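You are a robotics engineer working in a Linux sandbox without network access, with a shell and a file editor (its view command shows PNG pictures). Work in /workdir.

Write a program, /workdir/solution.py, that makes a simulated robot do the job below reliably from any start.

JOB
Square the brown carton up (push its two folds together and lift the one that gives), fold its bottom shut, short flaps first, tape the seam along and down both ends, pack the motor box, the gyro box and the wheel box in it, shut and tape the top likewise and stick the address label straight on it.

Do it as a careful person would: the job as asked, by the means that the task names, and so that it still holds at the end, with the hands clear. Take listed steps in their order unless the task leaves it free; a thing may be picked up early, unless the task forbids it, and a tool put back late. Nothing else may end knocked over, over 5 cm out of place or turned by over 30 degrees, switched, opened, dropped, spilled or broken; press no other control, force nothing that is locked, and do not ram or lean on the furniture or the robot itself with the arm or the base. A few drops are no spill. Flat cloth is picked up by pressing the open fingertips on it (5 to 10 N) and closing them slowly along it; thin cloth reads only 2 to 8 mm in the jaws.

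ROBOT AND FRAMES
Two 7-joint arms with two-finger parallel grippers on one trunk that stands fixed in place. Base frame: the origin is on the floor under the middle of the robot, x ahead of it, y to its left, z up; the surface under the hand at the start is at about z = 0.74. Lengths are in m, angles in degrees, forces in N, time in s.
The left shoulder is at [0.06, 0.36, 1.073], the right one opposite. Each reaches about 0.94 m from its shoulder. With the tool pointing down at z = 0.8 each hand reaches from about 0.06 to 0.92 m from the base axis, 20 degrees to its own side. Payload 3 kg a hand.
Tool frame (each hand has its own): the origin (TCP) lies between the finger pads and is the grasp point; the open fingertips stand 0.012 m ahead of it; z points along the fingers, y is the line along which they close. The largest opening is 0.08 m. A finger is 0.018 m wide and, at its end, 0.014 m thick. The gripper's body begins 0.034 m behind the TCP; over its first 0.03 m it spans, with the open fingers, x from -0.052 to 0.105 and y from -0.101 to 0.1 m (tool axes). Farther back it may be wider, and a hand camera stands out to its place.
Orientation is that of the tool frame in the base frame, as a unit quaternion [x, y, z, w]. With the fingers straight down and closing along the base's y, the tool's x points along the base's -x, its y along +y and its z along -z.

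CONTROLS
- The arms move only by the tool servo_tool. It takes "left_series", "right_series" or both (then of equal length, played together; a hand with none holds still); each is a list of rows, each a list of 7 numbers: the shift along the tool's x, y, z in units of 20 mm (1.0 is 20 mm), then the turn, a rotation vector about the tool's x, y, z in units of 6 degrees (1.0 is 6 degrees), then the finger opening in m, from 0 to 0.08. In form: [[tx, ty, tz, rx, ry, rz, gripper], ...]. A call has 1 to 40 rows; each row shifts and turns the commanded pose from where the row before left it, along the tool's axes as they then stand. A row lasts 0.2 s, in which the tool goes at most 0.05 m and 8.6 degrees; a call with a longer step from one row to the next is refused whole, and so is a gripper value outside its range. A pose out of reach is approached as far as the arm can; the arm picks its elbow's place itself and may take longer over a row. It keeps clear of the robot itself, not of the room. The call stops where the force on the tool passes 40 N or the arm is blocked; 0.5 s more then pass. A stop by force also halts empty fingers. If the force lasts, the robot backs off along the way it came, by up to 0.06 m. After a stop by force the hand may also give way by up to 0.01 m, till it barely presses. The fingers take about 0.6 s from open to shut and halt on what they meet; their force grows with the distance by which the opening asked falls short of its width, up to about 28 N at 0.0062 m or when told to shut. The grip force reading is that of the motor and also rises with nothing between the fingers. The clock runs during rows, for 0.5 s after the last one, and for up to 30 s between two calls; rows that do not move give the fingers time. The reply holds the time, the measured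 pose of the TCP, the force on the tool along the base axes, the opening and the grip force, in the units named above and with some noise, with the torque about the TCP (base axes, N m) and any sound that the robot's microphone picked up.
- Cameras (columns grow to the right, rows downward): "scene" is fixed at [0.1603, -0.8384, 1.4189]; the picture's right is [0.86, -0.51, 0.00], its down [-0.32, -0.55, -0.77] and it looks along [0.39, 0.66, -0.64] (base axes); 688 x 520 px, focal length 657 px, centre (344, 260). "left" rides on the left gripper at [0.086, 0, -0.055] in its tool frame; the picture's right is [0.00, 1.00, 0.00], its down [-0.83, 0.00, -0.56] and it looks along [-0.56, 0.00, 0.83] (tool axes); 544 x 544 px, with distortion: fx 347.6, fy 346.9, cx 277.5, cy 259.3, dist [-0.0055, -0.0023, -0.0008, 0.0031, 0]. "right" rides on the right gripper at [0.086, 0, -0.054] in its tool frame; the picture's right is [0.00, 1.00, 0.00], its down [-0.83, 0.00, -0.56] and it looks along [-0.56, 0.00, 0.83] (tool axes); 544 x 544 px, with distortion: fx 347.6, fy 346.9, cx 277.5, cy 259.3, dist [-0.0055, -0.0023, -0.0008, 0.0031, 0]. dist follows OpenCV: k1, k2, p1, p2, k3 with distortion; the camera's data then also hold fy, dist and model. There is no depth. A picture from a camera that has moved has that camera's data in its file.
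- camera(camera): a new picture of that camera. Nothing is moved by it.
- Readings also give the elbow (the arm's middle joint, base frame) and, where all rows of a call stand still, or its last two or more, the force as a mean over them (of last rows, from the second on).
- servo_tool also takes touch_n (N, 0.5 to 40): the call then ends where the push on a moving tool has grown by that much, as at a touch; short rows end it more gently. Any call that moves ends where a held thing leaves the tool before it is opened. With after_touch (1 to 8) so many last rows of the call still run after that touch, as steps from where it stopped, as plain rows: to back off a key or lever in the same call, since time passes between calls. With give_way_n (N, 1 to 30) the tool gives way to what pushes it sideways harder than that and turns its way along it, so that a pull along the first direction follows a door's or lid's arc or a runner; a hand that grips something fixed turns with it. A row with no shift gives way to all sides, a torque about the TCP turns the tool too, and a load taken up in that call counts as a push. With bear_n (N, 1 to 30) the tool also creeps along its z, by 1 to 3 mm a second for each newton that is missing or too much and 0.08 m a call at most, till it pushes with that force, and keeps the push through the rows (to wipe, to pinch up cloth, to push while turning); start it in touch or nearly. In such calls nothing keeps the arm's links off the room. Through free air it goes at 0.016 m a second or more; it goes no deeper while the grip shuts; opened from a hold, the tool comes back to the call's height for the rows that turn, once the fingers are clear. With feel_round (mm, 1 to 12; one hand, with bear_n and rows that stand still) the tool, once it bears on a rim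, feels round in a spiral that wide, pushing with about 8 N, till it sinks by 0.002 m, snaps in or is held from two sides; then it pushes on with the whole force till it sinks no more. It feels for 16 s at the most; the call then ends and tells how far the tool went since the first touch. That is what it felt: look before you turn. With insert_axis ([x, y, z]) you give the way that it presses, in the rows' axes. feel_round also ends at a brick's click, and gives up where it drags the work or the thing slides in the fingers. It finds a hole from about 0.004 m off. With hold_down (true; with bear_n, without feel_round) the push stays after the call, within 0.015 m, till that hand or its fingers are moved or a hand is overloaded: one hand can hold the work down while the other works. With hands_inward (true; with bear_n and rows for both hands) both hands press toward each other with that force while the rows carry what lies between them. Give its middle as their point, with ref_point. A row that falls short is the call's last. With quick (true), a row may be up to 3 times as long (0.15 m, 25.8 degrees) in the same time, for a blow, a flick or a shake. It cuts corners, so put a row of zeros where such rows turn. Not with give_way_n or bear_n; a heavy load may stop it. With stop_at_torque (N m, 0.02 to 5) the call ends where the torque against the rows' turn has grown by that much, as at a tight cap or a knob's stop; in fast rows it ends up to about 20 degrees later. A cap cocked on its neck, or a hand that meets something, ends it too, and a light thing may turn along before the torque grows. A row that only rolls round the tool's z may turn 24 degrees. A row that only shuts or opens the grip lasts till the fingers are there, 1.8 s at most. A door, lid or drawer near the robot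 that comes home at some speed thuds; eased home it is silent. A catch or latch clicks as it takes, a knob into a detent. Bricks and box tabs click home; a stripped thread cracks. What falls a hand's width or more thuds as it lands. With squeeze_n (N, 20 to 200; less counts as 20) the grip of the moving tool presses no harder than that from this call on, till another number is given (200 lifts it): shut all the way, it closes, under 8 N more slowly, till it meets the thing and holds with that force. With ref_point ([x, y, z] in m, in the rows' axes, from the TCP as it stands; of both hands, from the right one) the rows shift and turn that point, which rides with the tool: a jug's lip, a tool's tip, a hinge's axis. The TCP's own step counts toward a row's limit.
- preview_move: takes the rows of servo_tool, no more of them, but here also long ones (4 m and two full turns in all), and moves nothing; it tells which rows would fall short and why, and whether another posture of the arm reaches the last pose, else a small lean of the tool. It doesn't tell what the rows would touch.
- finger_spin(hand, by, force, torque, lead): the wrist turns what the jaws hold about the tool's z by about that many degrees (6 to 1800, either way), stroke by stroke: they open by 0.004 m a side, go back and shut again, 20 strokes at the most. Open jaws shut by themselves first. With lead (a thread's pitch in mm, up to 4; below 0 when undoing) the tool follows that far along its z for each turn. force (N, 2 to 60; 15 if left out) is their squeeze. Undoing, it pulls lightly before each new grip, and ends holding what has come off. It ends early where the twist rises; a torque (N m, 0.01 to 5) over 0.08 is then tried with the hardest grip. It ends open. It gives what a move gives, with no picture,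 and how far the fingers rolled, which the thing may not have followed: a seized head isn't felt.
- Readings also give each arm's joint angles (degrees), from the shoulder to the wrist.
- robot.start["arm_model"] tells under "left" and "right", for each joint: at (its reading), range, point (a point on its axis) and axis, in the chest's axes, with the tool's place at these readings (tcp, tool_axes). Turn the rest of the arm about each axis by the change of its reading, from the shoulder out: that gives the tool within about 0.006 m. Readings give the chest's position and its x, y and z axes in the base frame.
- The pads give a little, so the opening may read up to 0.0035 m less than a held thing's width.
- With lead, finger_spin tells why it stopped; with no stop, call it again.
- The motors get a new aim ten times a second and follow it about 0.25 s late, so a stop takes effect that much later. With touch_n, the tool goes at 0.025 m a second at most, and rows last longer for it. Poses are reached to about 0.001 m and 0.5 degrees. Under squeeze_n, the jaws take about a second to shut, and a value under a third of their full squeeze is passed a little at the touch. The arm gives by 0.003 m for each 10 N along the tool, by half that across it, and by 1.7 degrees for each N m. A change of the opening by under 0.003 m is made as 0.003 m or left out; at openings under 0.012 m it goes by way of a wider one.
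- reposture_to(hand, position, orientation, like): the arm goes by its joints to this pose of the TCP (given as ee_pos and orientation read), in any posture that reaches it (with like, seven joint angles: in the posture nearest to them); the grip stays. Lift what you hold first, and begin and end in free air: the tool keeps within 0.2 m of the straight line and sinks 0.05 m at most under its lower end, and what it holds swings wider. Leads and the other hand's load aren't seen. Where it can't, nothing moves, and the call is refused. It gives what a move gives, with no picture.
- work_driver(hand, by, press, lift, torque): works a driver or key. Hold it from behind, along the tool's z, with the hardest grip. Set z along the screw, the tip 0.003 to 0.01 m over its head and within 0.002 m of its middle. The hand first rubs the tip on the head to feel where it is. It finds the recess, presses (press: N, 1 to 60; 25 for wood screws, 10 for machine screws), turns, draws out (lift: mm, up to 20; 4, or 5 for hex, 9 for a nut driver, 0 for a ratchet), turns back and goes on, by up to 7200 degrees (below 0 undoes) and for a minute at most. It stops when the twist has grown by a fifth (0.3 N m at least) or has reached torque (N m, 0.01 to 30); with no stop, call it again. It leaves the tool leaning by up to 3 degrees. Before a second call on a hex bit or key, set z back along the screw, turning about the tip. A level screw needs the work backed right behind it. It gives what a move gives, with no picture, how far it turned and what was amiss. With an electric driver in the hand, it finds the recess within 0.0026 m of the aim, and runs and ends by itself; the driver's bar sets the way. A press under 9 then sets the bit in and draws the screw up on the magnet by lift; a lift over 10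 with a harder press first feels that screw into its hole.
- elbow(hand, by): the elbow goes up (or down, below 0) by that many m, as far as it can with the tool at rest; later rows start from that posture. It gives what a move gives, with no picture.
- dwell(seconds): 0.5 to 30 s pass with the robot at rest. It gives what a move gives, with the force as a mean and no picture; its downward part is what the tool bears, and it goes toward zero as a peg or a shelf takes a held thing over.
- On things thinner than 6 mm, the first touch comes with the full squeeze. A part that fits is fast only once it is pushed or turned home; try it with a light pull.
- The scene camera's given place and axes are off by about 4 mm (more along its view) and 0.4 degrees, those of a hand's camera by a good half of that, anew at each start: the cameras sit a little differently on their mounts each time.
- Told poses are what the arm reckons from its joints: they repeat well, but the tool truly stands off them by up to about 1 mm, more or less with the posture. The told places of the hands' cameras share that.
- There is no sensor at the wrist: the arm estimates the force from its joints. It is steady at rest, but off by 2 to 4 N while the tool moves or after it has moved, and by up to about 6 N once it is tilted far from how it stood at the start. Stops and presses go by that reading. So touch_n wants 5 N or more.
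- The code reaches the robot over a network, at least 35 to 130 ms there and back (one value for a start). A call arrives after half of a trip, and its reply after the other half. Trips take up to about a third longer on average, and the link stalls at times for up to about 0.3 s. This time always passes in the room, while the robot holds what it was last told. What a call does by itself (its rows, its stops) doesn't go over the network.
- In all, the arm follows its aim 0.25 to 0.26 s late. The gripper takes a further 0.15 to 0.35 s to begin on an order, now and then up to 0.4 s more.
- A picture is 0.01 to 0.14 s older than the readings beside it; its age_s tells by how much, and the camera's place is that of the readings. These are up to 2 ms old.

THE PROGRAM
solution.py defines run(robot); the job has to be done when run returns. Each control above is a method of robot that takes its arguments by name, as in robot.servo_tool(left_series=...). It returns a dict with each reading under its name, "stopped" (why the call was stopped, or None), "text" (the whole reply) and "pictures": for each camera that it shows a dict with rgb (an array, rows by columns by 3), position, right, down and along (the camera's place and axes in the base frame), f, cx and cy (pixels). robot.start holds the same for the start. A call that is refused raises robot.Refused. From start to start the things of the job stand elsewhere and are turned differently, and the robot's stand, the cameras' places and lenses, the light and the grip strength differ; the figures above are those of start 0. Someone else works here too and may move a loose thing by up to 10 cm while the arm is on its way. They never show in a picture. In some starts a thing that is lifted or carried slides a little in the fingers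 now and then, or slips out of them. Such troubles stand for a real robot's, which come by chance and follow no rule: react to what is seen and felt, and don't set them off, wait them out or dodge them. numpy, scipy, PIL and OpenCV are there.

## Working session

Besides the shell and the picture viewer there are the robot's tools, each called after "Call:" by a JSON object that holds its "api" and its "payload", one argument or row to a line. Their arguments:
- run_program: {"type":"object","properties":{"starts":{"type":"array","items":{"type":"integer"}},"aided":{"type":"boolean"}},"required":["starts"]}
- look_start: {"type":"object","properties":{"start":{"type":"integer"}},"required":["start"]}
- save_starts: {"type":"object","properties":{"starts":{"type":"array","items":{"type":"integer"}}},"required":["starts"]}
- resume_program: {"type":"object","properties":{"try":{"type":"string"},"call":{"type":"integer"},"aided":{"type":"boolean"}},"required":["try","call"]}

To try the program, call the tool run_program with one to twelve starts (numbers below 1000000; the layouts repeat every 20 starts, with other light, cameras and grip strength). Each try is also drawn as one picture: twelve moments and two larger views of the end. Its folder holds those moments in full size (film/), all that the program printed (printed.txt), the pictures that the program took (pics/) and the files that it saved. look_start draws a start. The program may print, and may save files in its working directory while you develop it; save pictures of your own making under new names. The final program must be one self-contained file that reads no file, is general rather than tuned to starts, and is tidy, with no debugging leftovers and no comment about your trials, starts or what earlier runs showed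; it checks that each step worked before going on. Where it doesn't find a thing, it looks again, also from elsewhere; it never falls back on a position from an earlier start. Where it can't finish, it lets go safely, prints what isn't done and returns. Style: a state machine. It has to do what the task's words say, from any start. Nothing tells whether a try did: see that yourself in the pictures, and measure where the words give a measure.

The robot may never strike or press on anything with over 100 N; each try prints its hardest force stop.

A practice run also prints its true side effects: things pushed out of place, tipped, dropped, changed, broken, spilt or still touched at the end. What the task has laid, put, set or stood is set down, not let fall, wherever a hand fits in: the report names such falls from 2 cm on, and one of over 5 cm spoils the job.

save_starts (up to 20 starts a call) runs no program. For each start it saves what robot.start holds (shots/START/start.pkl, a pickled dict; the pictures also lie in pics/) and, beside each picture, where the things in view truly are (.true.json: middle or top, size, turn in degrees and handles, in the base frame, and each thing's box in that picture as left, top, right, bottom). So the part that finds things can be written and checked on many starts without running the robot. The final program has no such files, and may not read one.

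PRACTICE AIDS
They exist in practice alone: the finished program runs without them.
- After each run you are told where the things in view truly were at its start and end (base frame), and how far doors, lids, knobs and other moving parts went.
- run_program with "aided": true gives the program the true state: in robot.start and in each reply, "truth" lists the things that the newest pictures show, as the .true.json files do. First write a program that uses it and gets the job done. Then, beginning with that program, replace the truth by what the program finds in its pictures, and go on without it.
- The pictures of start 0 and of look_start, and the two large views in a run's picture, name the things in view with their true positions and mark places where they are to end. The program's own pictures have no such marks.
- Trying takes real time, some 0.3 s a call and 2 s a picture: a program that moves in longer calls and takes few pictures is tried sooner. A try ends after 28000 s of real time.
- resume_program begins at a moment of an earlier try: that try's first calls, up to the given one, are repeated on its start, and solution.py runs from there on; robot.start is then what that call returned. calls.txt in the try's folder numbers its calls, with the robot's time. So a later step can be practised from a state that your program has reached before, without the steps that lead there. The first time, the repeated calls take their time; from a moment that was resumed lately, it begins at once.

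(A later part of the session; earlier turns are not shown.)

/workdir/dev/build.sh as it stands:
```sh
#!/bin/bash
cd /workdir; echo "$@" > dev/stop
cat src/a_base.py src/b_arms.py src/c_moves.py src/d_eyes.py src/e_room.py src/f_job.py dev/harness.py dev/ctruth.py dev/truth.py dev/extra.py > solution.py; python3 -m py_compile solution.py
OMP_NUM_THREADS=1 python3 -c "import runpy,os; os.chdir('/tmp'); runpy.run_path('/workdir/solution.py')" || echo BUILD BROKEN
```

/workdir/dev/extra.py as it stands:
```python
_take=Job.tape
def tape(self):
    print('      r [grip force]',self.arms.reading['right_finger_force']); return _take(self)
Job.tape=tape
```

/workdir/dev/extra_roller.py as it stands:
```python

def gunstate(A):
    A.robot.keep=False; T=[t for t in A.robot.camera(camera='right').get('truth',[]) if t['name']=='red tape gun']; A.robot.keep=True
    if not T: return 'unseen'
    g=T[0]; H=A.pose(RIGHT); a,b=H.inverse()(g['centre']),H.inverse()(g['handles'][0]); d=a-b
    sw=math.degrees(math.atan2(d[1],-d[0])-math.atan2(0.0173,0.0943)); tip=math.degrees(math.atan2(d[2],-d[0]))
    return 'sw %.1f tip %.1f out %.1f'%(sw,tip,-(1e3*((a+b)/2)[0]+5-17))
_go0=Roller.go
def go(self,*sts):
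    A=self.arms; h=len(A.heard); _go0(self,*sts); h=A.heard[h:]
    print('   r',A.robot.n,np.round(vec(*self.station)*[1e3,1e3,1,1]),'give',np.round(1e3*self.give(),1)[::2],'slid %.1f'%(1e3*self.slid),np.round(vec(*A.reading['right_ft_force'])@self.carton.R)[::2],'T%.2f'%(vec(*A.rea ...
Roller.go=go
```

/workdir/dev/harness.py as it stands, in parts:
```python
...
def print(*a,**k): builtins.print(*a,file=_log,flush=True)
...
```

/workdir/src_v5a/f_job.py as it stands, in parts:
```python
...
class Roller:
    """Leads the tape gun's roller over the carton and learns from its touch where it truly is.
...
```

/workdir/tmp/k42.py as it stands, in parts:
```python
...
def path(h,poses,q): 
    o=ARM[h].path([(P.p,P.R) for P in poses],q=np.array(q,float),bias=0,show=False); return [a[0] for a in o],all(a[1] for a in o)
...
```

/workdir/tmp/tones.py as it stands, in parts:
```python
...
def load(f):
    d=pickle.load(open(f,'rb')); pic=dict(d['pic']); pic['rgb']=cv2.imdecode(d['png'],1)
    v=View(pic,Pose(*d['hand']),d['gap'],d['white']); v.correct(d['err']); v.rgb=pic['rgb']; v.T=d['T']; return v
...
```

```bash
cd /workdir; sed -n '34,42p;69,135p' runs/166_start367/log.txt | cut -c1-330; cat dev/harness.py
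```

```text
== tape call 152 t=313
      r [grip force] 38.8
   SOUND 177 ['snap']
   roller skew 0 slid 2.0 gap 23.5
== put_gun_back call 180 t=370
   gun in hand [-3.  0. -2.] [-4.  1. -0.]
   192 tape gun at 0.452 -0.466 10 err  -1.5  -0.9   0.1 q0.91
== check_tape call 193 t=396
   198 carton at 0.525 -0.152 19 flaps 90 90 90 90 (95 92 90 90) err   0.2  -2.2   0.4 sh 87.8 q0.96
== take_gun call 350 t=727
   353 tape gun at 0.453 -0.466 10 err  -1.0  -0.8   0.2 q0.91
   356 tape gun at 0.455 -0.465 10 err   1.1  -0.6  -0.0 q0.87
== tape call 360 t=746
      r [grip force] 38.0
   gun in hand [ 2. -1. 21.] [ 1. -1. 27.]
   in hand red [-3.6 -0.4 19.1] 21.5 q0.72 
tape: the tape gun has tipped in the fingers
  367 t=756  l[0.465 -0.173 0.847] F[-5 1 24] g59.0 j4=111| r[0.701 -0.088 1.061] F[-2 -2 -5] g22.3 j4=81|  btf=90.3 fbf=90.1 ftf=90.4 ltf=90 lw=88.5 rtf=90 | C [0.495, -0.084, 0.786] yaw 19.0 tilt 90
      l [ 42  34   8 111 -69  14  82] elbow [0.24 0.19 1.29]
      r [-24  51  43  81  56  85  72] elbow [ 0.34 -0.42  1.22]
== put_gun_back call 368 t=758
   gun in hand [ 2.  0. 21.] [ 2. -1. 26.]
   in hand red [-3.6  1.  19. ] 21.4 q0.71 
   379 tape gun at 0.444 -0.472 11 err  -0.9  -0.6   0.8 q0.91
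== check_tape call 380 t=785
   385 carton at 0.521 -0.151 19 flaps 90 90 82 82 (88 88 52 52) err   0.2  -1.4   0.5 sh 88.5 q0.95
   390 taped False
   395 taped False
   400 taped False
check_tape: the tape does not hold the seam from end to end
  403 t=805  l[0.599 0.003 1.026] F[-2 -2 2] g80.1 j4=102| r[0.442 -0.308 1.014] F[-3 -1 -2] g79.9 j4=158|  btf=52.3 ftf=52.2 ltf=87.8 lw=88.5 rtf=87.8 | C [0.496, -0.085, 0.786] yaw 19.0 tilt 90
      l [ 18  19  11 102  21  60 -99] elbow [0.23 0.29 1.35]
      r [-26 -32  28 158  46  50 -94] elbow [-0.02 -0.28  1.38]
== hold_shut call 404 t=806
   409 carton at 0.521 -0.151 20 flaps 90 90 56 56 (88 88 52 52) err  -0.1  -1.4   0.8 sh 88.5 q0.94
   417 carton at 0.520 -0.153 19 flaps 90 90 90 90 (90 90 88 87) err  -1.2  -3.2   0.1 sh 88.6 q0.91
== take_gun call 418 t=836
   421 tape gun at 0.444 -0.472 11 err  -1.1  -0.6   0.7 q0.91
   424 tape gun at 0.445 -0.472 11 err   0.8  -0.6   0.5 q0.87
== tape call 428 t=854
      r [grip force] 37.3
   SOUND 435 ['snap, rip']
   roller skew 0 slid 3.0 gap 21.9
   SOUND 457 ['snap']
tape: the tape did not stick
  460 t=917  l[0.493 -0.104 0.849] F[-2 -1 0] g80.1 j4=121| r[0.570 -0.323 1.093] F[-3 -1 -6] g21.9 j4=107| snap  btf=90.1 fbf=90 ftf=90.1 ltf=89.8 lw=88.6 rtf=89.8 | C [0.527, -0.076, 0.786] yaw 18.0 tilt 90
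      l [  3  40  36 121 -54   3  10] elbow [0.31 0.3  1.27]
      r [-50  27  36 107  55 109  50] elbow [ 0.23 -0.48  1.32]
== put_gun_back call 461 t=918
   gun in hand [-3.  1. -1.] [-4.  1. -0.]
   473 tape gun at 0.438 -0.473 11 err  -1.7  -1.4   0.6 q0.91
== check_tape call 474 t=948
   479 carton at 0.551 -0.142 18 flaps 90 90 90 90 (90 90 90 90) err   1.3  -1.1  -0.1 sh 88.6 q0.95
   484 taped False
   489 taped False
   494 taped False
check_tape: the tape does not hold the seam from end to end
  497 t=967  l[0.633 0.012 1.015] F[-1 -2 1] g80.1 j4=94| r[0.468 -0.296 1.016] F[-0 -1 1] g79.9 j4=154|  btf=90.1 ftf=90.1 ltf=89.8 lw=88.6 rtf=89.8 | C [0.527, -0.076, 0.786] yaw 18.0 tilt 90
      l [  22   25    4   94   22   64 -102] elbow [0.25 0.28 1.32]
      r [-21 -26  25 154  43  46 -88] elbow [ 0.01 -0.3   1.39]
== hold_shut call 498 t=968
   503 carton at 0.551 -0.142 18 flaps 90 90 64 62 (90 90 90 90) err   0.8  -1.2   0.0 sh 88.6 q0.90
   511 carton at 0.553 -0.144 18 flaps 90 90 90 90 (90 90 90 90) err   2.2  -3.0  -0.3 sh 88.6 q0.73
== take_gun call 512 t=997
   515 tape gun at 0.438 -0.473 11 err  -1.6  -1.2   0.6 q0.91
   518 tape gun at 0.440 -0.472 11 err   0.6  -1.1   0.5 q0.88
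== tape call 522 t=1015
      r [grip force] 38.2
   in hand red [-0.   0.8  1.2] 1.3 q0.83 
   SOUND 529 ['snap, rip']
   SOUND 546 ['snap, rip']
   roller skew 0 slid 3.6 gap 23.5
   SOUND 547 ['snap']
== put_gun_back call 549 t=1071
   559 tape gun at 0.435 -0.471 11 err  -0.8  -1.2   0.8 q0.91
== check_tape call 560 t=1100

# ================= dev harness
import pickle, glob, builtins, sys, os, traceback, time as _time
np.set_printoptions(suppress=True,linewidth=200,precision=4)
_log=open('log.txt','w')
def print(*a,**k): builtins.print(*a,file=_log,flush=True)
class Spy:
    def __init__(s,r): s.r=r; s.start=r.start; s.n=0; s.state=''; s.T={}
    def __getattr__(s,k):
        f=getattr(s.r,k)
        if not callable(f) or k in('preview_move','Refused'): return f
        def g(*a,**kw):
            s.n+=1; r=f(*a,**kw); s.reply=r
            if k=='camera':
                T={t['name'].replace('brown carton','C').strip():t for t in r.get('truth',[]) if 'centre' in t}
                pic=r['pictures'][kw['camera']]
                if getattr(s,'keep',True):
                    os.makedirs('data',exist_ok=True)
                    c=kw['camera']; A=s.job.arms; s.T.update(T); s.last=T
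                    pickle.dump(dict(T=T,state=s.state,cam=c,hand=tuple(A.pose(c)) if c in HANDS else None,gap=A.gap(c) if c in HANDS else 0,err=s.job.mount_errors.get(c),white=s.job.whites.get(c),carton=tuple(s.job.carton or ()),pic={k:v for k,v in pic.items() if k!='rgb'},png=cv2.imencode('.png',pic['rgb'])[1]),open('data/%03d_%s_%s.pkl'%(s.n,s.state,kw['camera']),'wb'))
            else:
                extra=[l for l in r['text'].split('\n') if ('out of reach' in l or 'itself' in l)]
                odd=[l for l in r['text'].split('\n') if l.strip() and not re.match(r'(time_s|left_|right_|chest |(left|right) joints allow|stopped|heard|stops so far)',l) and l not in extra]
                if odd:
                    fr=[f.name+':'+str(f.lineno) for f in traceback.extract_stack() if hasattr(Job,f.name) and f.name not in('run','step')]
                    print('   ODD',s.n,k,'>'.join(fr),' | '.join(odd)[:260])
                    if any('lean' in l or 'struck' in l for l in odd): joints(s.job)
                if r['stopped'] and 'changed by' not in r['stopped']: print('   STOP',s.n,r['stopped'][:300])
                snd=[r[k] for k in r if 'heard' in k and r[k] and (VERB or str(r[k]).replace('rip','').strip(', '))]
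                if snd and getattr(s,'sounds',True): print('   SOUND',s.n,snd)
                if extra: print('   NOTE',s.n,str(extra)[:300])
            return r
        return g
def tline(T):
    s=''
    for n,t in sorted(T.items()):
        if n.startswith('C ') and 'now' in t and abs(t['now'])>1.6 and n not in('C back wall',) and not(n=='C right wall' and 'C left wall' in T): s+=' %s=%g'%(''.join(w[0] for w in n.split()[1:]),t['now'])
    if 'C' in T: s+=' | C %s yaw %s tilt %s'%(T['C']['centre'],T['C']['yaw'],T['C']['tilt'])
    return s
def peek(job,*cams,tag=''):
    L=job.arms.reading; f=lambda v,n:' '.join('%.*f'%(n,x) for x in v); T={}
    job.robot.keep=False
    for c in (cams or ('left','right')):
        if c: T.update({t['name'].replace('brown carton','C').strip():t for t in job.robot.camera(camera=c).get('truth',[]) if 'centre' in t})
    job.robot.keep=True
    print('  %d t=%.0f %s'%(job.robot.n,L['time_s'],tag),*['%s[%s] F[%s] g%.1f j4=%.0f|'%(h[0],f(L[h+'_ee_pos'],3),f(L[h+'_ft_force'],0),1000*L[h+'_finger_gap'],L[h+'_joint angles'][3]) for h in HANDS],*[L[k] for k in L if 'heard' in k],tline(T))
    return T
def joints(job):
    L=job.arms.reading
    for h in HANDS: print('     ',h[0],np.round(L[h+'_joint angles']).astype(int),'elbow',np.round(L[h+'_elbow'],2))
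def plain(o):
    if isinstance(o,Pose): return ('__pose__',o.p,o.R)
    if isinstance(o,Counter): return o
    if isinstance(o,dict): return {k:plain(v) for k,v in o.items()}
    if type(o) in(list,tuple): return type(o)(plain(v) for v in o)
    if type(o).__name__ in('Room',): return ('__obj__',type(o).__name__,plain(o.__dict__))
    return o
def unplain(o):
    if type(o) is tuple and len(o)==3 and isinstance(o[0],str):
        if o[0]=='__pose__': return Pose(o[1],o[2])
        if o[0]=='__obj__': x=object.__new__(globals()[o[1]]); x.__dict__.update(unplain(o[2])); return x
    if isinstance(o,Counter): return o
    if isinstance(o,dict): return {k:unplain(v) for k,v in o.items()}
    if type(o) in(list,tuple): return type(o)(unplain(v) for v in o)
    return o
def mark(job,name):
    L=job.arms.reading
    job.arms.dwell(0.5); L=job.arms.reading
    pickle.dump(dict(t=L['time_s'],p=np.r_[L['left_ee_pos'],L['right_ee_pos']],state=name,n=job.robot.n,
        job=plain({k:v for k,v in job.__dict__.items() if k not in('robot','arms') and not callable(v) or isinstance(v,Pose)}),arms=plain(dict(aim=job.arms.aim,opening=job.arms.opening))),open('ck_%03d_%s.pkl'%(job.robot.n,name),'wb'))
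    print('==',name,'call',job.robot.n,'t=%.0f'%L['time_s']); job.robot.state=name
def resume(job):
    st=job.robot.start
    if st['time_s']==0: return None
    key=np.r_[st['left_ee_pos'],st['right_ee_pos']]
    hint=open('/workdir/dev/hint').read().strip() if os.path.exists('/workdir/dev/hint') else ''
    for f in sorted(glob.glob('/workdir/runs/%s'%hint if hint else '/workdir/runs/*/ck_*_*.pkl'),reverse=True):
        c=pickle.load(open(f,'rb'))
        if hint: print('dt',c['t']-st['time_s'],c['p']-key)
        if hint or 'job' in c and abs(c['t']-st['time_s'])<0.35 and np.abs(c['p']-key).max()<0.0015:
            job.__dict__.update(unplain(c['job'])); job.arms.__dict__.update(unplain(c['arms'])); job.robot.n=c['n']; print('resumed',f); job.robot.state=c['state']
            if job.room: job.room.__dict__.setdefault('sizes',dict(BOXES)); job.room.__dict__.setdefault('gun_away',c['state'] in('tape','put_gun_back'))
            if 'stacks' not in c['job']: job.stacks[-1]=sum(BOXES[n][2] for n in('motor box','gyro box') if 'pack the '+n in job.done)
            return getattr(job,c['state'])
    raise RuntimeError('no checkpoint')
```

```bash
cd /workdir; cp dev/extra_roller.py dev/extra.py; bash dev/build.sh put_gun_back; grep -n "t=854\|85[34]\.[0-9] s" runs/166_start367/calls.txt | head; sed -n '425,432p' runs/166_start367/calls.txt; cat dev/truth.py | tail -40
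```

```text
427:427 853.4 s servo_tool
428:428 854.5 s dwell
425 847.6 s servo_tool
426 848.7 s servo_tool
427 853.4 s servo_tool
428 854.5 s dwell
429 861.7 s servo_tool
430 864.4 s servo_tool
431 865.4 s dwell
432 865.5 s camera
Roller.leave=leave
_cc=Job.check_clamp
def cc(self):
    if self.arms.squeeze()<0.005: print('   squeeze %.1f'%(1e3*self.arms.squeeze()))
    _cc(self)
Job.check_clamp=cc
VERB=False
def run(robot):
    job=Job(Spy(robot)); job.robot=job.arms.robot; SPY[0]=job.robot; job.robot.job=job; state=resume(job); first=state is not None; state=state or job.survey
    stop=open('/workdir/dev/stop').read().split()
    try:
        while state:
            if not first: mark(job,state.__name__)
            if state.__name__ in stop and not first: break
            first=False; n=sum(job.troubles.values())
            state=job.step(state)
            if sum(job.troubles.values())>n:
                peek(job,'scene','left','right'); joints(job)
                if 'trouble' in stop: break
        else: job.let_go()
    except Exception as e: print('FAIL',traceback.format_exc()[-700:])
    print('end',job.robot.n,job.arms.reading['time_s'],'not done:',[s for s in STEPS if s not in job.done])
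_fih=find_slip
def find_slip(view,name,body,w):
    r=_fih(view,name,body,w); e=''
    if name in view.T: e='true %s tilt %s'%(np.round(1e3*(view.hand.inverse()(view.T[name]['centre'])-body.mean(0)),1),view.T[name].get('tilt'))
    if name!='red' or r.angle_to(twist(Z,0))>1.2: print('   in hand',name,np.round(1e3*(r(body)-body).mean(0),1),round(r.angle_to(twist(Z,0)),1),'q%.2f'%QUAL[0],e)
    return r

_search=Job.search
def search(self,name,shapes,*a):
    r=_search(self,name,shapes,*a); n=next(iter(shapes.values())).name; t=self.robot.T.get('red tape gun' if n=='tape gun' else n,{})
    mid=(r[1]@GUN_RESTS[r[0]])(vec(0.0523,0.0173,0)) if n=='tape gun' else r[1].p
    print('   FOUND',r[0],mid,'%.0f'%r[1].yaw,'true',t.get('centre'),t.get('yaw'),t.get('tilt')); return r
Job.search=search
_ghi=Room.gun_hemmed_in
def ghi(self,*a):
    t=_time.process_time(); r=_ghi(self,*a)
    print('   hemmed',r and ([(p.p[:2],round(p.yaw)) for p in r[1]],r[3]),'%.1fs'%(_time.process_time()-t)); return r
Room.gun_hemmed_in=ghi
```

Call:
{"api": "resume_program", "payload": {
  "try": "166_start367",
  "call": 428,
  "aided": true
}}

```text
start 367: the program ran to its end; ended at 919 s after 52 calls; force stops 0; side effects: parcel gun is still touched; picture: runs/167_start367/film.png
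truly, at the start (base frame, m): motor box middle [0.399, 0.09, 0.758], turned -112.0 degrees; brown carton inside top [0.456, -0.182, 0.811], turned -34.0 degrees; gyro box middle [0.395, 0.19, 0.753], turned -49.0 degrees; wheel box middle [0.516, 0.189, 0.755], turned 9.0 degrees; address label middle [0.607, 0.17, 0.815], turned -90.0 degrees; label feeder middle [0.645, 0.17, 0.777], turned -90.0 degrees; brown carton back bottom flap middle [0.546, -0.29, 0.75], turned to 0.0 degrees (shut 90.0, open 0.0); red tape gun middle [0.508, -0.439, 0.769], turned 9.0 degrees; brown carton back wall middle [0.59, -0.224, 0.75], turned to 178.0 degrees (shut 90.0, open 0.0); brown carton front bottom flap middle [0.434, -0.216, 0.742], turned to 0.0 degrees (shut 90.0, open 0.0); brown carton left bottom flap middle [0.413, -0.197, 0.748], turned to 0.0 degrees (shut 90.0, open 0.0); yellow video lead middle [0.68, 0.525, 0.743]; brown carton left wall middle [0.454, -0.134, 0.748], turned to 2.0 degrees (shut 90.0, open 0.0); brown carton back top flap middle [0.633, -0.158, 0.75], turned to 0.0 degrees (shut 90.0, open 0.0); yellow video plug middle [0.797, 0.502, 0.746], turned -90.0 degrees; brown carton front top flap middle [0.521, -0.084, 0.742], turned to 0.0 degrees (shut 90.0, open 0.0)
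truly, at the end (base frame, m): brown carton middle [0.527, -0.075, 0.786], turned 18.0 degrees; address label middle [0.607, 0.17, 0.815], turned -90.0 degrees; brown carton front top flap middle [0.538, -0.108, 0.831], turned to 90.3 degrees (shut 90.0, open 0.0); red tape gun middle [0.586, -0.318, 1.054], turned -66.0 degrees; brown carton left wall middle [0.458, -0.171, 0.786], turned to 88.6 degrees (shut 90.0, open 0.0); brown carton back top flap middle [0.562, -0.174, 0.831], turned to 90.3 degrees (shut 90.0, open 0.0); brown carton front bottom flap middle [0.538, -0.108, 0.742], turned to 90.0 degrees (shut 90.0, open 0.0); brown carton right top flap middle [0.61, -0.123, 0.827], turned to 89.9 degrees (shut 90.0, open 0.0); label feeder middle [0.645, 0.17, 0.777], turned -90.0 degrees; carton leaflet middle [0.856, -0.268, 0.873], turned -88.0 degrees; new propeller middle [0.499, -0.56, 0.765], turned 0.0 degrees
truly, parts that move: brown carton back bottom flap turns from 90 (shut) to 0 (open) degrees: 0 at the start, -1.5 to 90.5 on the way, 90 at the end; brown carton back wall turns from 90 (shut) to 0 (open) degrees: 178 at the start, 45.8 to 178 on the way, 91.4 at the end; brown carton front bottom flap turns from 90 (shut) to 0 (open) degrees: 0 at the start, 0 to 90.6 on the way, 90 at the end; brown carton left bottom flap turns from 90 (shut) to 0 (open) degrees: 0 at the start, 0 to 155.3 on the way, 89.7 at the end; brown carton left wall turns from 90 (shut) to 0 (open) degrees: 2 at the start, 2 to 134.2 on the way, 88.6 at the end; brown carton back top flap turns from 90 (shut) to 0 (open) degrees: 0 at the start, -85.8 to 90.4 on the way, 90.3 at the end; brown carton front top flap turns from 90 (shut) to 0 (open) degrees: 0 at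 the start, -85.2 to 90.4 on the way, 90.3 at the end; brown carton left top flap turns from 90 (shut) to 0 (open) degrees: 0 at the start, 0 to 101.2 on the way, 89.9 at the end
```

```bash
cd /workdir; cut -c1-200 runs/167_start367/log.txt; ls runs/167_start367/pics | tr '\n' ' '
```

```text
resumed /workdir/runs/166_start367/ck_428_tape.pkl
   r 433 [126.  -5.   5.   0.] give [-0.7 -0.7] slid 0.0 [-3. -5.] T-0.18 21.9 sw -0.3 tip -0.5 out 1.3  
   r 435 [110.  -5.   5.   2.] give [ 6.8 -1.8] slid 0.0 [ 4. -4.] T-0.99 21.9 sw -0.1 tip -0.6 out 1.8 1 
   SOUND 437 ['snap, rip']
   r 437 [110.  20.   5.   6.] give [ 9.1 -2.3] slid 0.0 [ 6. -5.] T-1.29 22.8 sw 2.7 tip -0.2 out 1.4 1 snap
   r 439 [110.  44.  10.   8.] give [ 8.  -1.5] slid 0.0 [ 5. -3.] T-1.33 23.3 sw 4.7 tip -0.2 out 2.1 1 
   r 441 [106.  60.  15.   0.] give [-0.1 -0.2] slid 2.0 [-2. -7.] T-0.24 21.9 sw 0.1 tip -0.3 out 3.5 1 
   r 443 [102.  60.  15.   0.] give [ 0.1 -0.1] slid 2.0 [-1. -6.] T-0.33 21.9 sw 0.1 tip -0.3 out 3.0  
   r 445 [98. 60. 15.  0.] give [1.7 0.1] slid 2.0 [ 2. -1.] T-0.41 21.9 sw 0.3 tip -0.6 out 2.9  
   r 447 [94. 60. 15.  0.] give [-1.5  1. ] slid 2.0 [-1. -1.] T-0.11 21.9 sw -0.0 tip -0.2 out 2.9  
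   r 449 [90. 60. 15.  0.] give [-0.9  1.2] slid 2.0 [-2. -1.] T0.08 21.9 sw -0.3 tip -0.6 out 3.3  
   r 451 [86. 53. 15.  0.] give [-3.6  4.9] slid 2.0 [-1.  8.] T0.62 21.9 sw -0.0 tip -0.7 out 3.0  
   r 453 [24. 53. 15.  0.] give [-3.9  4.5] slid 2.0 [2. 9.] T0.50 21.9 sw 0.1 tip -0.7 out 3.2 2 
   r 458 [-87.  52. -46.   0.] give [4.  4.9] slid 2.0 [-0.  5.] T-1.22 21.9 sw 0.3 tip -0.1 out 2.9 3 
   r 460 [-105.   36.  -55.   -1.] give [-1.2 -0.8] slid 2.0 [-3. -5.] T0.18 21.9 sw -0.3 tip -0.8 out 2.2 1 
   r 462 [-107.   28.  -55.   -2.] give [-0.2  0.4] slid 2.0 [-2. -4.] T0.09 21.9 sw 0.3 tip -0.3 out 2.3  
   r 464 [-107.   -1.  -55.   -6.] give [-0.7 -0.8] slid 2.0 [-3. -6.] T0.01 21.9 sw -0.2 tip -0.3 out 2.6  
   r 466 [-107.   28.  -55.   -6.] give [-0.8 -0.5] slid 2.0 [-1. -5.] T0.11 21.9 sw -0.3 tip -0.2 out 2.9  
   r 468 [-107.   -1.  -55.  -10.] give [-0.3 -0.9] slid 2.0 [-2. -5.] T0.03 21.9 sw 0.2 tip -0.2 out 2.4  
   r 470 [-107.   28.  -55.  -10.] give [-0.3 -0.7] slid 2.0 [-1. -5.] T0.11 21.9 sw 0.0 tip -0.6 out 2.8  
   r 472 [-107.   -1.  -55.  -14.] give [-0.7 -0.7] slid 2.0 [-2. -3.] T0.01 21.9 sw 0.4 tip -0.8 out 2.7  
   roller skew 0 slid 2.0 gap 21.9
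   r 474 [-95. 126.   0.   0.] give [-0.  -0.7] slid 2.0 [-0. -4.] T-0.33 21.9 sw -0.2 tip -0.4 out 2.8  
   SOUND 476 ['snap']
tape: the tape did not stick
  479 t=918  l[0.493 -0.104 0.849] F[-3 -3 -1] g80.1 j4=121| r[0.570 -0.323 1.091] F[-3 -2 -6] g21.9 j4=107| snap  btf=90.3 fbf=90 ftf=90.3 lw=88.6 rtf=89.9 | C [0.527, -0.075, 0.786] yaw 18.0 tilt 90
      l [  3  40  36 121 -54   3  10] elbow [0.31 0.3  1.27]
      r [-50  27  36 107  55 109  50] elbow [ 0.23 -0.49  1.32]
== put_gun_back call 480 t=919
end 480 918.9 not done: ['tape the top', 'stick the label on']
486_right.json 486_right.png 488_right.json 488_right.png 490_right.json 490_right.png 492_right.json 492_right.png 494_right.json 494_right.png 496_right.json 496_right.png 498_right.json 498_right.png 500_right.json 500_right.png 502_right.json 502_right.png 504_right.json 504_right.png 506_right.json 506_right.png 508_right.json 508_right.png 513_right.json 513_right.png 516_right.json 516_right.png 518_right.json 518_right.png 520_right.json 520_right.png 522_right.json 522_right.png 524_right.json 524_right.png 526_right.json 526_right.png 528_right.json 528_right.png 530_right.json 530_right.png 532_scene.json 532_scene.png 533_left.json 533_left.png 534_right.json 534_right.png 
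```

```bash
cd /workdir; cat >> dev/extra.py <<'P'
def cstate(A):
    A.robot.keep=False; T=[t for t in A.robot.camera(camera='scene').get('truth',[]) if t['name'].startswith('brown carton') and 'centre' in t]; A.robot.keep=True
    return [(t['name'][13:],t['centre']) for t in T if t['name'] in('brown carton','brown carton front top flap')][:1]
_go1=Roller.go
def go(self,*sts):
    if len(sts)>1 and sts[0][0]<0:
        for s in sts: _go1(self,s); print('        ',cstate(self.arms),np.round(self.arms.reading['left_ft_force']))
    else:
        _go1(self,*sts); print('        ',cstate(self.arms),np.round(self.arms.reading['left_ft_force']))
Roller.go=go
P
bash dev/build.sh put_gun_back
```

```text
(no output)
```

Call:
{"api": "resume_program", "payload": {
  "try": "166_start367",
  "call": 428,
  "aided": true
}}

```text
start 367: the program ran to its end; ended at 928 s after 99 calls; force stops 0; side effects: parcel gun is still touched; picture: runs/168_start367/film.png
truly, at the start (base frame, m): motor box middle [0.399, 0.09, 0.758], turned -112.0 degrees; brown carton inside top [0.456, -0.182, 0.811], turned -34.0 degrees; gyro box middle [0.395, 0.19, 0.753], turned -49.0 degrees; wheel box middle [0.516, 0.189, 0.755], turned 9.0 degrees; address label middle [0.607, 0.17, 0.815], turned -90.0 degrees; label feeder middle [0.645, 0.17, 0.777], turned -90.0 degrees; brown carton back bottom flap middle [0.546, -0.29, 0.75], turned to 0.0 degrees (shut 90.0, open 0.0); red tape gun middle [0.508, -0.439, 0.769], turned 9.0 degrees; brown carton back wall middle [0.59, -0.224, 0.75], turned to 178.0 degrees (shut 90.0, open 0.0); brown carton front bottom flap middle [0.434, -0.216, 0.742], turned to 0.0 degrees (shut 90.0, open 0.0); brown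 carton left bottom flap middle [0.413, -0.197, 0.748], turned to 0.0 degrees (shut 90.0, open 0.0); yellow video lead middle [0.68, 0.525, 0.743]; brown carton left wall middle [0.454, -0.134, 0.748], turned to 2.0 degrees (shut 90.0, open 0.0); brown carton back top flap middle [0.633, -0.158, 0.75], turned to 0.0 degrees (shut 90.0, open 0.0); yellow video plug middle [0.797, 0.502, 0.746], turned -90.0 degrees; brown carton front top flap middle [0.521, -0.084, 0.742], turned to 0.0 degrees (shut 90.0, open 0.0)
truly, at the end (base frame, m): brown carton middle [0.527, -0.075, 0.786], turned 18.0 degrees; address label middle [0.607, 0.17, 0.815], turned -90.0 degrees; brown carton front top flap middle [0.537, -0.108, 0.831], turned to 90.0 degrees (shut 90.0, open 0.0); red tape gun middle [0.586, -0.318, 1.055], turned -98.0 degrees; brown carton left wall middle [0.457, -0.171, 0.786], turned to 88.6 degrees (shut 90.0, open 0.0); brown carton back top flap middle [0.562, -0.174, 0.831], turned to 90.0 degrees (shut 90.0, open 0.0); brown carton front bottom flap middle [0.537, -0.108, 0.742], turned to 90.0 degrees (shut 90.0, open 0.0); brown carton right top flap middle [0.609, -0.123, 0.827], turned to 89.7 degrees (shut 90.0, open 0.0); label feeder middle [0.645, 0.17, 0.777], turned -90.0 degrees; carton leaflet middle [0.856, -0.268, 0.873], turned -88.0 degrees; new propeller middle [0.499, -0.56, 0.765], turned 0.0 degrees
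truly, parts that move: brown carton back bottom flap turns from 90 (shut) to 0 (open) degrees: 0 at the start, 0 to 0 on the way, 0 at the end; brown carton back wall turns from 90 (shut) to 0 (open) degrees: 178 at the start, 91.4 to 178 on the way, 91.4 at the end; brown carton front bottom flap turns from 90 (shut) to 0 (open) degrees: 0 at the start, 0 to 90 on the way, 90 at the end; brown carton left bottom flap turns from 90 (shut) to 0 (open) degrees: 0 at the start, 0 to 0 on the way, 0 at the end; brown carton left wall turns from 90 (shut) to 0 (open) degrees: 2 at the start, 2 to 88.6 on the way, 88.6 at the end; brown carton back top flap turns from 90 (shut) to 0 (open) degrees: 0 at the start, 0 to 90.1 on the way, 90 at the end; brown carton front top flap turns from 90 (shut) to 0 (open) degrees: 0 at the start, 0 to 90.1 on the way, 90 at the end; brown carton left top flap turns from 90 (shut) to 0 (open) degrees: 89.6 at the start, 89.6 to 89.7 on the way, 89.7 at the end
```

```bash
cd /workdir; cut -c1-160 runs/168_start367/log.txt; ls runs/168_start367/pics | grep scene.png | tr '\n' ' '
```

```text
resumed /workdir/runs/166_start367/ck_428_tape.pkl
   r 433 [126.  -5.   5.   0.] give [ 0.6 -0.5] slid 0.0 [-3. -3.] T-0.15 21.9 sw 0.1 tip -0.6 out 1.7  
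         [('', [0.497, -0.085, 0.786])] [-2. -3.  5.]
   r 436 [110.  -5.   5.   2.] give [ 6.5 -1.7] slid 0.0 [ 2. -4.] T-1.12 21.9 sw 0.0 tip -0.4 out 1.7 1 
         [('', [0.496, -0.086, 0.786])] [-3. -3.  5.]
   SOUND 439 ['snap, rip']
   r 439 [110.  20.   5.   6.] give [ 8.8 -2.2] slid 0.0 [ 4. -7.] T-1.52 22.8 sw 3.5 tip -0.4 out 1.6 1 snap
         [('', [0.496, -0.086, 0.786])] [-5. -4.  6.]
   r 442 [110.  44.  10.   8.] give [ 8.  -2.2] slid 0.0 [ 5. -3.] T-1.32 23.3 sw 4.7 tip -0.5 out 1.4 1 
         [('', [0.495, -0.086, 0.786])] [-5. -4.  5.]
   r 445 [106.  60.  15.   0.] give [ 0.2 -0.7] slid 2.0 [-3. -6.] T-0.18 21.9 sw 0.3 tip -0.2 out 3.3  
         [('', [0.496, -0.086, 0.786])] [-5. -4.  5.]
   r 448 [102.  60.  15.   0.] give [ 0.1 -0.2] slid 2.0 [-1. -4.] T-0.11 21.9 sw 0.0 tip -0.8 out 3.3  
         [('', [0.496, -0.086, 0.786])] [-5. -4.  5.]
   r 451 [98. 60. 15.  0.] give [0.2 0.3] slid 2.0 [-1. -4.] T-0.17 21.9 sw 0.1 tip -0.8 out 3.2  
         [('', [0.496, -0.086, 0.786])] [-4. -4.  4.]
   r 454 [94. 60. 15.  0.] give [-0.1 -0. ] slid 2.0 [-3. -3.] T-0.13 21.9 sw 0.2 tip -0.8 out 3.2  
         [('', [0.496, -0.086, 0.786])] [-4. -4.  4.]
   r 457 [90. 60. 15.  0.] give [-0.3  0.5] slid 2.0 [-1. -2.] T-0.01 21.9 sw 0.2 tip -0.7 out 3.2  
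         [('', [0.496, -0.086, 0.786])] [-4. -4.  4.]
   r 460 [86. 53. 15.  0.] give [-3.2  5.4] slid 2.0 [0. 5.] T0.52 21.9 sw 0.0 tip -0.6 out 3.5 1 
         [('', [0.496, -0.086, 0.786])] [-4. -4.  3.]
   r 463 [84. 53. 15.  0.] give [-2.5  4.2] slid 3.2 [-1.  4.] T0.41 21.9 sw 0.2 tip 0.1 out 3.0  
         [('', [0.496, -0.086, 0.786])] [-4. -4.  2.]
   r 466 [24. 53. 15.  0.] give [-2.7  4.2] slid 3.2 [0. 3.] T0.48 21.9 sw 0.0 tip -0.5 out 3.3 2 
         [('', [0.496, -0.086, 0.786])] [-4. -5.  2.]
   r 472 [-30.  54. -10.   0.] give [1.4 3.4] slid 3.2 [ 1. 12.] T-0.36 21.9 sw -0.3 tip -0.7 out 2.4 2 
         [('', [0.496, -0.086, 0.786])] [-2. -1. -1.]
   r 475 [-74.  52. -38.   0.] give [5.9 4.5] slid 3.2 [-1.  9.] T-1.01 21.9 sw 1.1 tip -0.4 out 2.5 2 
         [('', [0.496, -0.086, 0.786])] [-2. -1. -0.]
   r 478 [-87.  52. -46.   0.] give [4.8 4.8] slid 3.2 [-1.  3.] T-0.92 21.9 sw 0.3 tip -0.8 out 2.8 1 
         [('', [0.496, -0.086, 0.786])] [-2. -1. -0.]
   r 481 [-96.  52. -50.   0.] give [4.2 4.7] slid 3.2 [-1.  3.] T-1.02 21.9 sw 0.7 tip -0.7 out 2.7  
         [('', [0.496, -0.086, 0.786])] [-2. -2. -1.]
   r 484 [-106.   56.  -55.    0.] give [-0.1 -0.7] slid 3.2 [-3. -5.] T0.01 21.9 sw -0.2 tip -1.2 out 2.6  
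         [('', [0.496, -0.086, 0.786])] [-2. -2. -1.]
   r 487 [-116.   50.  -55.    0.] give [0.7 0.2] slid 3.2 [-2. -6.] T0.19 21.9 sw -0.3 tip -0.4 out 3.0  
         [('', [0.496, -0.086, 0.786])] [-2. -2. -0.]
   r 490 [-114.   40.  -55.    0.] give [0.2 0.4] slid 3.2 [-2. -4.] T0.12 21.9 sw 0.5 tip -0.6 out 2.8  
         [('', [0.496, -0.086, 0.786])] [-2. -2. -0.]
   r 493 [-105.   36.  -55.   -1.] give [0.2 0.6] slid 3.2 [-5. -2.] T-0.08 21.9 sw -0.1 tip -0.6 out 3.0  
         [('', [0.505, -0.083, 0.786])] [-2. -1. -0.]
   r 496 [-107.   28.  -55.   -2.] give [ 0.4 -0.8] slid 3.2 [-3. -2.] T0.04 21.9 sw 0.0 tip -0.4 out 2.7  
         [('', [0.505, -0.083, 0.786])] [-2. -1. -0.]
   r 499 [-107.   -1.  -55.   -6.] give [ 0.3 -0.8] slid 3.2 [-4. -4.] T0.12 21.9 sw -0.2 tip -0.8 out 2.6  
         [('', [0.513, -0.08, 0.786])] [-2. -1. -1.]
   r 502 [-107.   28.  -55.   -6.] give [ 0.2 -0.5] slid 3.2 [-4. -5.] T-0.06 21.9 sw -0.3 tip -0.2 out 2.8  
         [('', [0.513, -0.08, 0.786])] [-2. -1. -1.]
   r 505 [-107.   -1.  -55.  -10.] give [0.9 0.6] slid 3.2 [-2. -5.] T0.11 21.9 sw 0.4 tip -0.6 out 2.7  
         [('', [0.521, -0.077, 0.786])] [-2. -1. -1.]
   r 508 [-107.   28.  -55.  -10.] give [0.9 0.2] slid 3.2 [-4. -4.] T-0.01 21.9 sw -0.2 tip -0.7 out 2.8  
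         [('', [0.521, -0.077, 0.786])] [-2. -1. -1.]
   r 511 [-107.   -1.  -55.  -14.] give [ 0.5 -0.5] slid 3.2 [-2. -3.] T0.08 21.9 sw -0.1 tip -0.4 out 2.5  
         [('', [0.527, -0.075, 0.786])] [-2. -1. -1.]
   roller skew 0 slid 3.2 gap 21.9
   r 514 [-128.   -1.  -55.    0.] give [0.6 0.2] slid 3.2 [-1. -4.] T0.04 21.9 sw -0.1 tip -0.6 out 2.7  
         [('', [0.527, -0.075, 0.786])] [-3. -1. -1.]
   r 517 [-128.   96.  -33.    0.] give [1.3 0.4] slid 3.2 [-3. -6.] T0.05 21.9 sw 0.1 tip -0.2 out 3.1  
         [('', [0.527, -0.075, 0.786])] [-3. -1. -0.]
   r 520 [-95. 126.   0.   0.] give [-0.3  0.5] slid 3.2 [-3. -6.] T-0.15 21.9 sw -0.3 tip -0.8 out 2.6  
         [('', [0.527, -0.075, 0.786])] [-2. -1. -1.]
   SOUND 523 ['snap']
tape: the tape did not stick
  526 t=927  l[0.493 -0.104 0.850] F[-2 -2 -1] g80.1 j4=121| r[0.569 -0.323 1.094] F[-1 -2 -4] g21.9 j4=107| snap  btf=90 fbf=90 ftf=90 ltf=89.7 lw=88.6 rtf=89.
      l [  3  40  36 121 -54   3  10] elbow [0.31 0.3  1.27]
      r [-50  27  36 107  55 109  50] elbow [ 0.23 -0.48  1.32]
== put_gun_back call 527 t=928
end 527 928.1 not done: ['tape the top', 'stick the label on']
490_scene.png 493_scene.png 496_scene.png 499_scene.png 502_scene.png 505_scene.png 508_scene.png 511_scene.png 514_scene.png 517_scene.png 520_scene.png 523_scene.png 529_scene.png 532_scene.png 535_scene.png 538_scene.png 541_scene.png 544_scene.png 547_scene.png 550_scene.png 553_scene.png 556_scene.png 559_scene.png 562_scene.png 565_scene.png 568_scene.png 571_scene.png 574_scene.png 577_scene.png 579_scene.png 
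```

```bash
cd /workdir; cat > tmp/drift.py <<'P'
import pickle,glob,sys,numpy as np
for d in sorted(glob.glob('/workdir/runs/%s*'%sys.argv[1])):
    out=[]
    for f in sorted(glob.glob(d+'/ck_*.pkl')):
        c=pickle.load(open(f,'rb')); a=c['arms']['aim']
        e=[c['p'][3*i:3*i+3]-a[h][1] for i,h in enumerate(('left','right'))]
        s=' '.join('%s%s'%(h,np.round(1e3*x).astype(int)) for h,x in zip('LR',e) if np.linalg.norm(x)>0.0028)
        if s: out.append('%d %s %s'%(c['n'],c['state'],s))
    print(d[-12:],' | '.join(out))
P
python3 tmp/drift.py 166; python3 tmp/drift.py 164
```

```text
166_start364 155 take_gun L[-2 -2 11] | 165 tape L[-2 -2 11] | 193 put_gun_back L[2 0 8] | 269 pack L[ 0  2 -4] | 319 fold_short_flaps L[-1  2 -4] | 364 take_gun L[-1 -2 11] | 374 tape L[ 0 -2 11] | 400 put_gun_back L[ 2 -1  8]
166_start367 142 take_gun L[-1 -3 11] | 152 tape L[ 0 -3 11] | 180 put_gun_back L[ 3 -1  9] | 257 pack L[ 0  1 -3] | 281 pack L[ 0  1 -4] | 305 fold_short_flaps L[ 0  1 -4] | 350 take_gun L[-1 -2 11] | 360 tape L[ 0 -2 11] | 368 put_gun_back L[ 0 -2 11] | 380 check_tape L[-1 -1  9] | 404 hold_shut L[ 0 -2 11] | 418 take_gun L[-1 -3 14] | 428 tape L[ 0 -3 14] | 461 put_gun_back L[ 1 -2 10] | 512 take_gun L[-2 -1 12] | 522 tape L[-2 -1 11] | 549 put_gun_back L[1 1 9]
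164_start350 130 turn_to_bench R[-1 -1 -3] | 149 fold_short_flaps R[-1 -1 -3] | 186 take_gun L[-3 -2 11] | 196 tape L[-2 -2 11] | 223 put_gun_back L[1 0 9] | 302 pack L[ 0  1 -3] | 352 fold_short_flaps L[ 0  1 -4] | 397 take_gun L[ 0 -1 11] | 407 tape L[ 0 -2 11] | 436 put_gun_back L[ 1 -1  8]
164_start351 154 take_gun L[-1 -2 12] | 164 tape L[ 0 -2 12] | 192 put_gun_back L[4 0 9] | 269 pack L[ 0  1 -4] | 477 fold_short_flaps L[-1  2 -5] | 522 take_gun L[ 0 -2 12] | 532 tape L[ 0 -2 11] | 558 put_gun_back L[ 3 -1  9]
164_start352 166 take_gun L[-2 -2 11] | 176 tape L[-2 -2 11] | 203 put_gun_back L[ 1 -1  8] | 279 pack L[ 0  2 -4] | 329 fold_short_flaps L[-1  1 -4] | 374 take_gun L[ 0 -1 11] | 384 tape L[ 0 -2 11] | 414 put_gun_back L[1 0 8]
164_start353 188 take_gun L[-3 -2 11] | 198 tape L[-2 -2 11] | 225 put_gun_back L[-1 -1  9] | 302 pack L[ 1  1 -3] | 351 fold_short_flaps L[-2  1 -5] | 382 hold_shut L[-2  1 -4] | 395 take_gun L[-3  1 11] | 405 tape L[-3  0 11] | 434 put_gun_back L[-1  2  8]
164_start354 166 take_gun L[-2 -3 11] | 176 tape L[-2 -3 11] | 190 find_gun L[-1  0 -3] | 218 find_gun L[ 1  0 -3] | 250 find_gun L[ 0  0 -3] | 273 check_tape L[ 0  0 -3] | 297 hold_shut L[ 0  0 -3] | 310 take_gun L[-2 -3 11] | 359 find_gun L[ 0  0 -3] | 390 find_gun L[ 0  0 -3] | 413 check_tape L[ 1  0 -3] | 437 hold_shut L[ 1  0 -5] | 450 take_gun L[-2 -2 11] | 460 tape L[-2 -2 11] | 474 find_gun L[-1  0 -3] | 490 find_gun L[ 0  0 -3] | 505 find_gun L[ 0  0 -4] | 520 find_gun L[ 0  0 -3] | 535 find_gun L[ 0  0 -4]
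164_start355 166 take_gun L[-1 -2 11] | 176 tape L[-1 -2 11] | 203 put_gun_back L[ 1 -1  8] | 423 pack L[-1  1 -4] | 448 pack L[ 0  2 -5] | 497 fold_short_flaps L[-1  1 -4] | 528 hold_shut L[ 0  0 -3] | 541 take_gun L[-3 -1 10] | 551 tape L[-3 -1 11] | 579 put_gun_back L[-1  1  8]
164_start356 165 take_gun L[-2 -3 12] | 175 tape L[-2 -3 12] | 205 put_gun_back L[2 0 9] | 282 pack L[ 1  2 -4] | 331 fold_short_flaps L[-1  1 -4] | 376 take_gun L[-1 -1 12] | 386 tape L[ 0 -1 11] | 416 put_gun_back L[1 0 8]
164_start357 192 take_gun L[-2 -2 11] | 202 tape L[-2 -2 11] | 229 put_gun_back L[2 0 8] | 306 pack L[-1  2 -4] | 330 pack L[-1  2 -3] | 355 fold_short_flaps L[-1  1 -4] | 400 take_gun L[-1 -2 11] | 410 tape L[-1 -2 11] | 437 put_gun_back L[ 0 -2  8] R[-3  1 -2]
164_start358 141 take_gun L[-1 -2 11] | 151 tape L[-1 -2 11] | 179 put_gun_back L[3 0 8] | 255 pack L[ 1  1 -4] | 357 fold_short_flaps L[-1  2 -4] | 388 hold_shut L[-1  1 -4] | 402 take_gun L[-2 -1 11] | 412 tape L[-1 -2 11] | 441 put_gun_back L[1 0 8]
164_start359 184 take_gun L[-1 -2 11] | 194 tape L[-1 -2 11] | 222 put_gun_back L[2 0 8] | 351 fold_short_flaps L[-1  1 -4] | 382 hold_shut L[ 1  1 -3] | 395 take_gun L[-2  0 11] | 405 tape L[-1  0 11] | 433 put_gun_back L[0 2 8]
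```

```bash
cd /workdir; sed -n '452,492p' runs/165_start364/calls.txt | tr '\n' ';'; echo; ls runs/165_start364/film; cat runs/165_start364/printed.txt
```

```text
452 977.8 s dwell;453 977.9 s camera;454 980.6 s servo_tool;455 981.7 s dwell;456 981.8 s camera;457 984.8 s servo_tool;458 985.9 s dwell;459 986.0 s camera;460 988.0 s servo_tool;461 989.2 s reposture_to;462 994.7 s servo_tool;463 996.5 s servo_tool;464 1001.0 s servo_tool;465 1009.0 s servo_tool;466 1013.4 s servo_tool;467 1014.5 s dwell;468 1014.6 s camera;469 1015.7 s dwell;470 1016.0 s camera;471 1018.0 s servo_tool;472 1019.1 s dwell;473 1019.2 s camera;474 1020.3 s dwell;475 1020.4 s camera;476 1023.5 s servo_tool;477 1028.8 s servo_tool;478 1030.0 s dwell;479 1030.1 s camera;480 1032.9 s servo_tool;481 1034.0 s dwell;482 1034.1 s camera;483 1036.9 s servo_tool;484 1038.0 s dwell;485 1038.1 s camera;486 1040.1 s servo_tool;487 1044.6 s servo_tool;488 1047.2 s servo_tool;489 1049.8 s servo_tool;490 1056.4 s servo_tool;491 1059.4 s servo_tool;492 1064.4 s servo_tool;
00_0s.png
01_50s.png
02_100s.png
03_152s.png
04_245s.png
05_348s.png
06_545s.png
07_756s.png
08_936s.png
09_1095s.png
10_1360s.png
11_1559s.png
tape: the tape gun has tipped in the fingers
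check_tape: the tape does not hold the seam from end to end
tape: the tape did not stick
put_gun_back: a move was stopped in row 14 (right hand): the force on the tool passed its limit at 40 N
put_gun_back: a thing has slipped out of the fingers
put_gun_back: the tape gun was not found
find_gun: a thing has slipped out of the fingers
check_tape: the tape does not hold the seam from end to end
The job is done.
```

```bash
cd /workdir; cat > tmp/callmap.py <<'P'
import sys,glob,os
d=glob.glob('/workdir/runs/%s'%sys.argv[1])[0]
P=sorted(os.path.basename(p) for p in glob.glob(d+'/pics/*.png'))[3:]; i=0
for l in open(d+'/calls.txt'):
    w=l.split(); s=''
    if w[-1]=='camera': s=P[i]; i+=1
    if int(sys.argv[2])<=int(w[0])<=int(sys.argv[3]): print(w[0],w[1],w[-1][:5],s,end='; ')
P
python3 tmp/callmap.py 165_start364 405 460
```

```text
405 882.6 servo ; 406 883.7 dwell ; 407 883.8 camer 457_right.png; 408 888.0 servo ; 409 889.5 servo ; 410 891.0 servo ; 411 892.6 servo ; 412 894.4 servo ; 413 895.4 servo ; 414 896.4 servo ; 415 897.4 servo ; 416 898.4 servo ; 417 899.6 servo ; 418 900.6 servo ; 419 903.2 servo ; 420 904.8 servo ; 421 907.4 servo ; 422 908.8 servo ; 423 914.0 servo ; 424 916.8 servo ; 425 918.0 servo ; 426 919.8 servo ; 427 921.6 servo ; 428 923.4 servo ; 429 925.2 servo ; 430 927.0 servo ; 431 934.2 servo ; 432 935.8 servo ; 433 939.0 servo ; 434 945.2 servo ; 435 949.2 servo ; 436 953.8 repos ; 437 957.4 servo ; 438 958.5 dwell ; 439 958.6 camer 491_right.png; 440 961.0 servo ; 441 962.0 dwell ; 442 962.1 camer 494_left.png; 443 963.3 dwell ; 444 963.4 camer 496_right.png; 445 965.3 servo ; 446 966.4 dwell ; 447 966.5 camer 499_left.png; 448 967.6 dwell ; 449 967.7 camer 501_right.png; 450 970.1 servo ; 451 976.7 servo ; 452 977.8 dwell ; 453 977.9 camer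 505_right.png; 454 980.6 servo ; 455 981.7 dwell ; 456 981.8 camer 508_right.png; 457 984.8 servo ; 458 985.9 dwell ; 459 986.0 camer 512_right.png; 460 988.0 servo ; 
```

```bash
cd /workdir; cat > solution.py <<'P'
import cv2, numpy as np
def run(robot):
    print(robot.start["text"][:900])
    ims=[robot.camera(camera=c) for c in ("scene","right","left")]
    print([(t['name'],t.get('centre'),t.get('yaw'),t.get('tilt'),t.get('handles')) for r in ims for t in r.get('truth',[]) if t['name'] in('red tape gun','brown carton')])
    cv2.imwrite('look.png',np.hstack([cv2.resize(r['pictures'][c]['rgb'],(600,520))[...,::-1] for r,c in zip(ims,("scene","right","left"))]))
P
```

```text
(no output)
```

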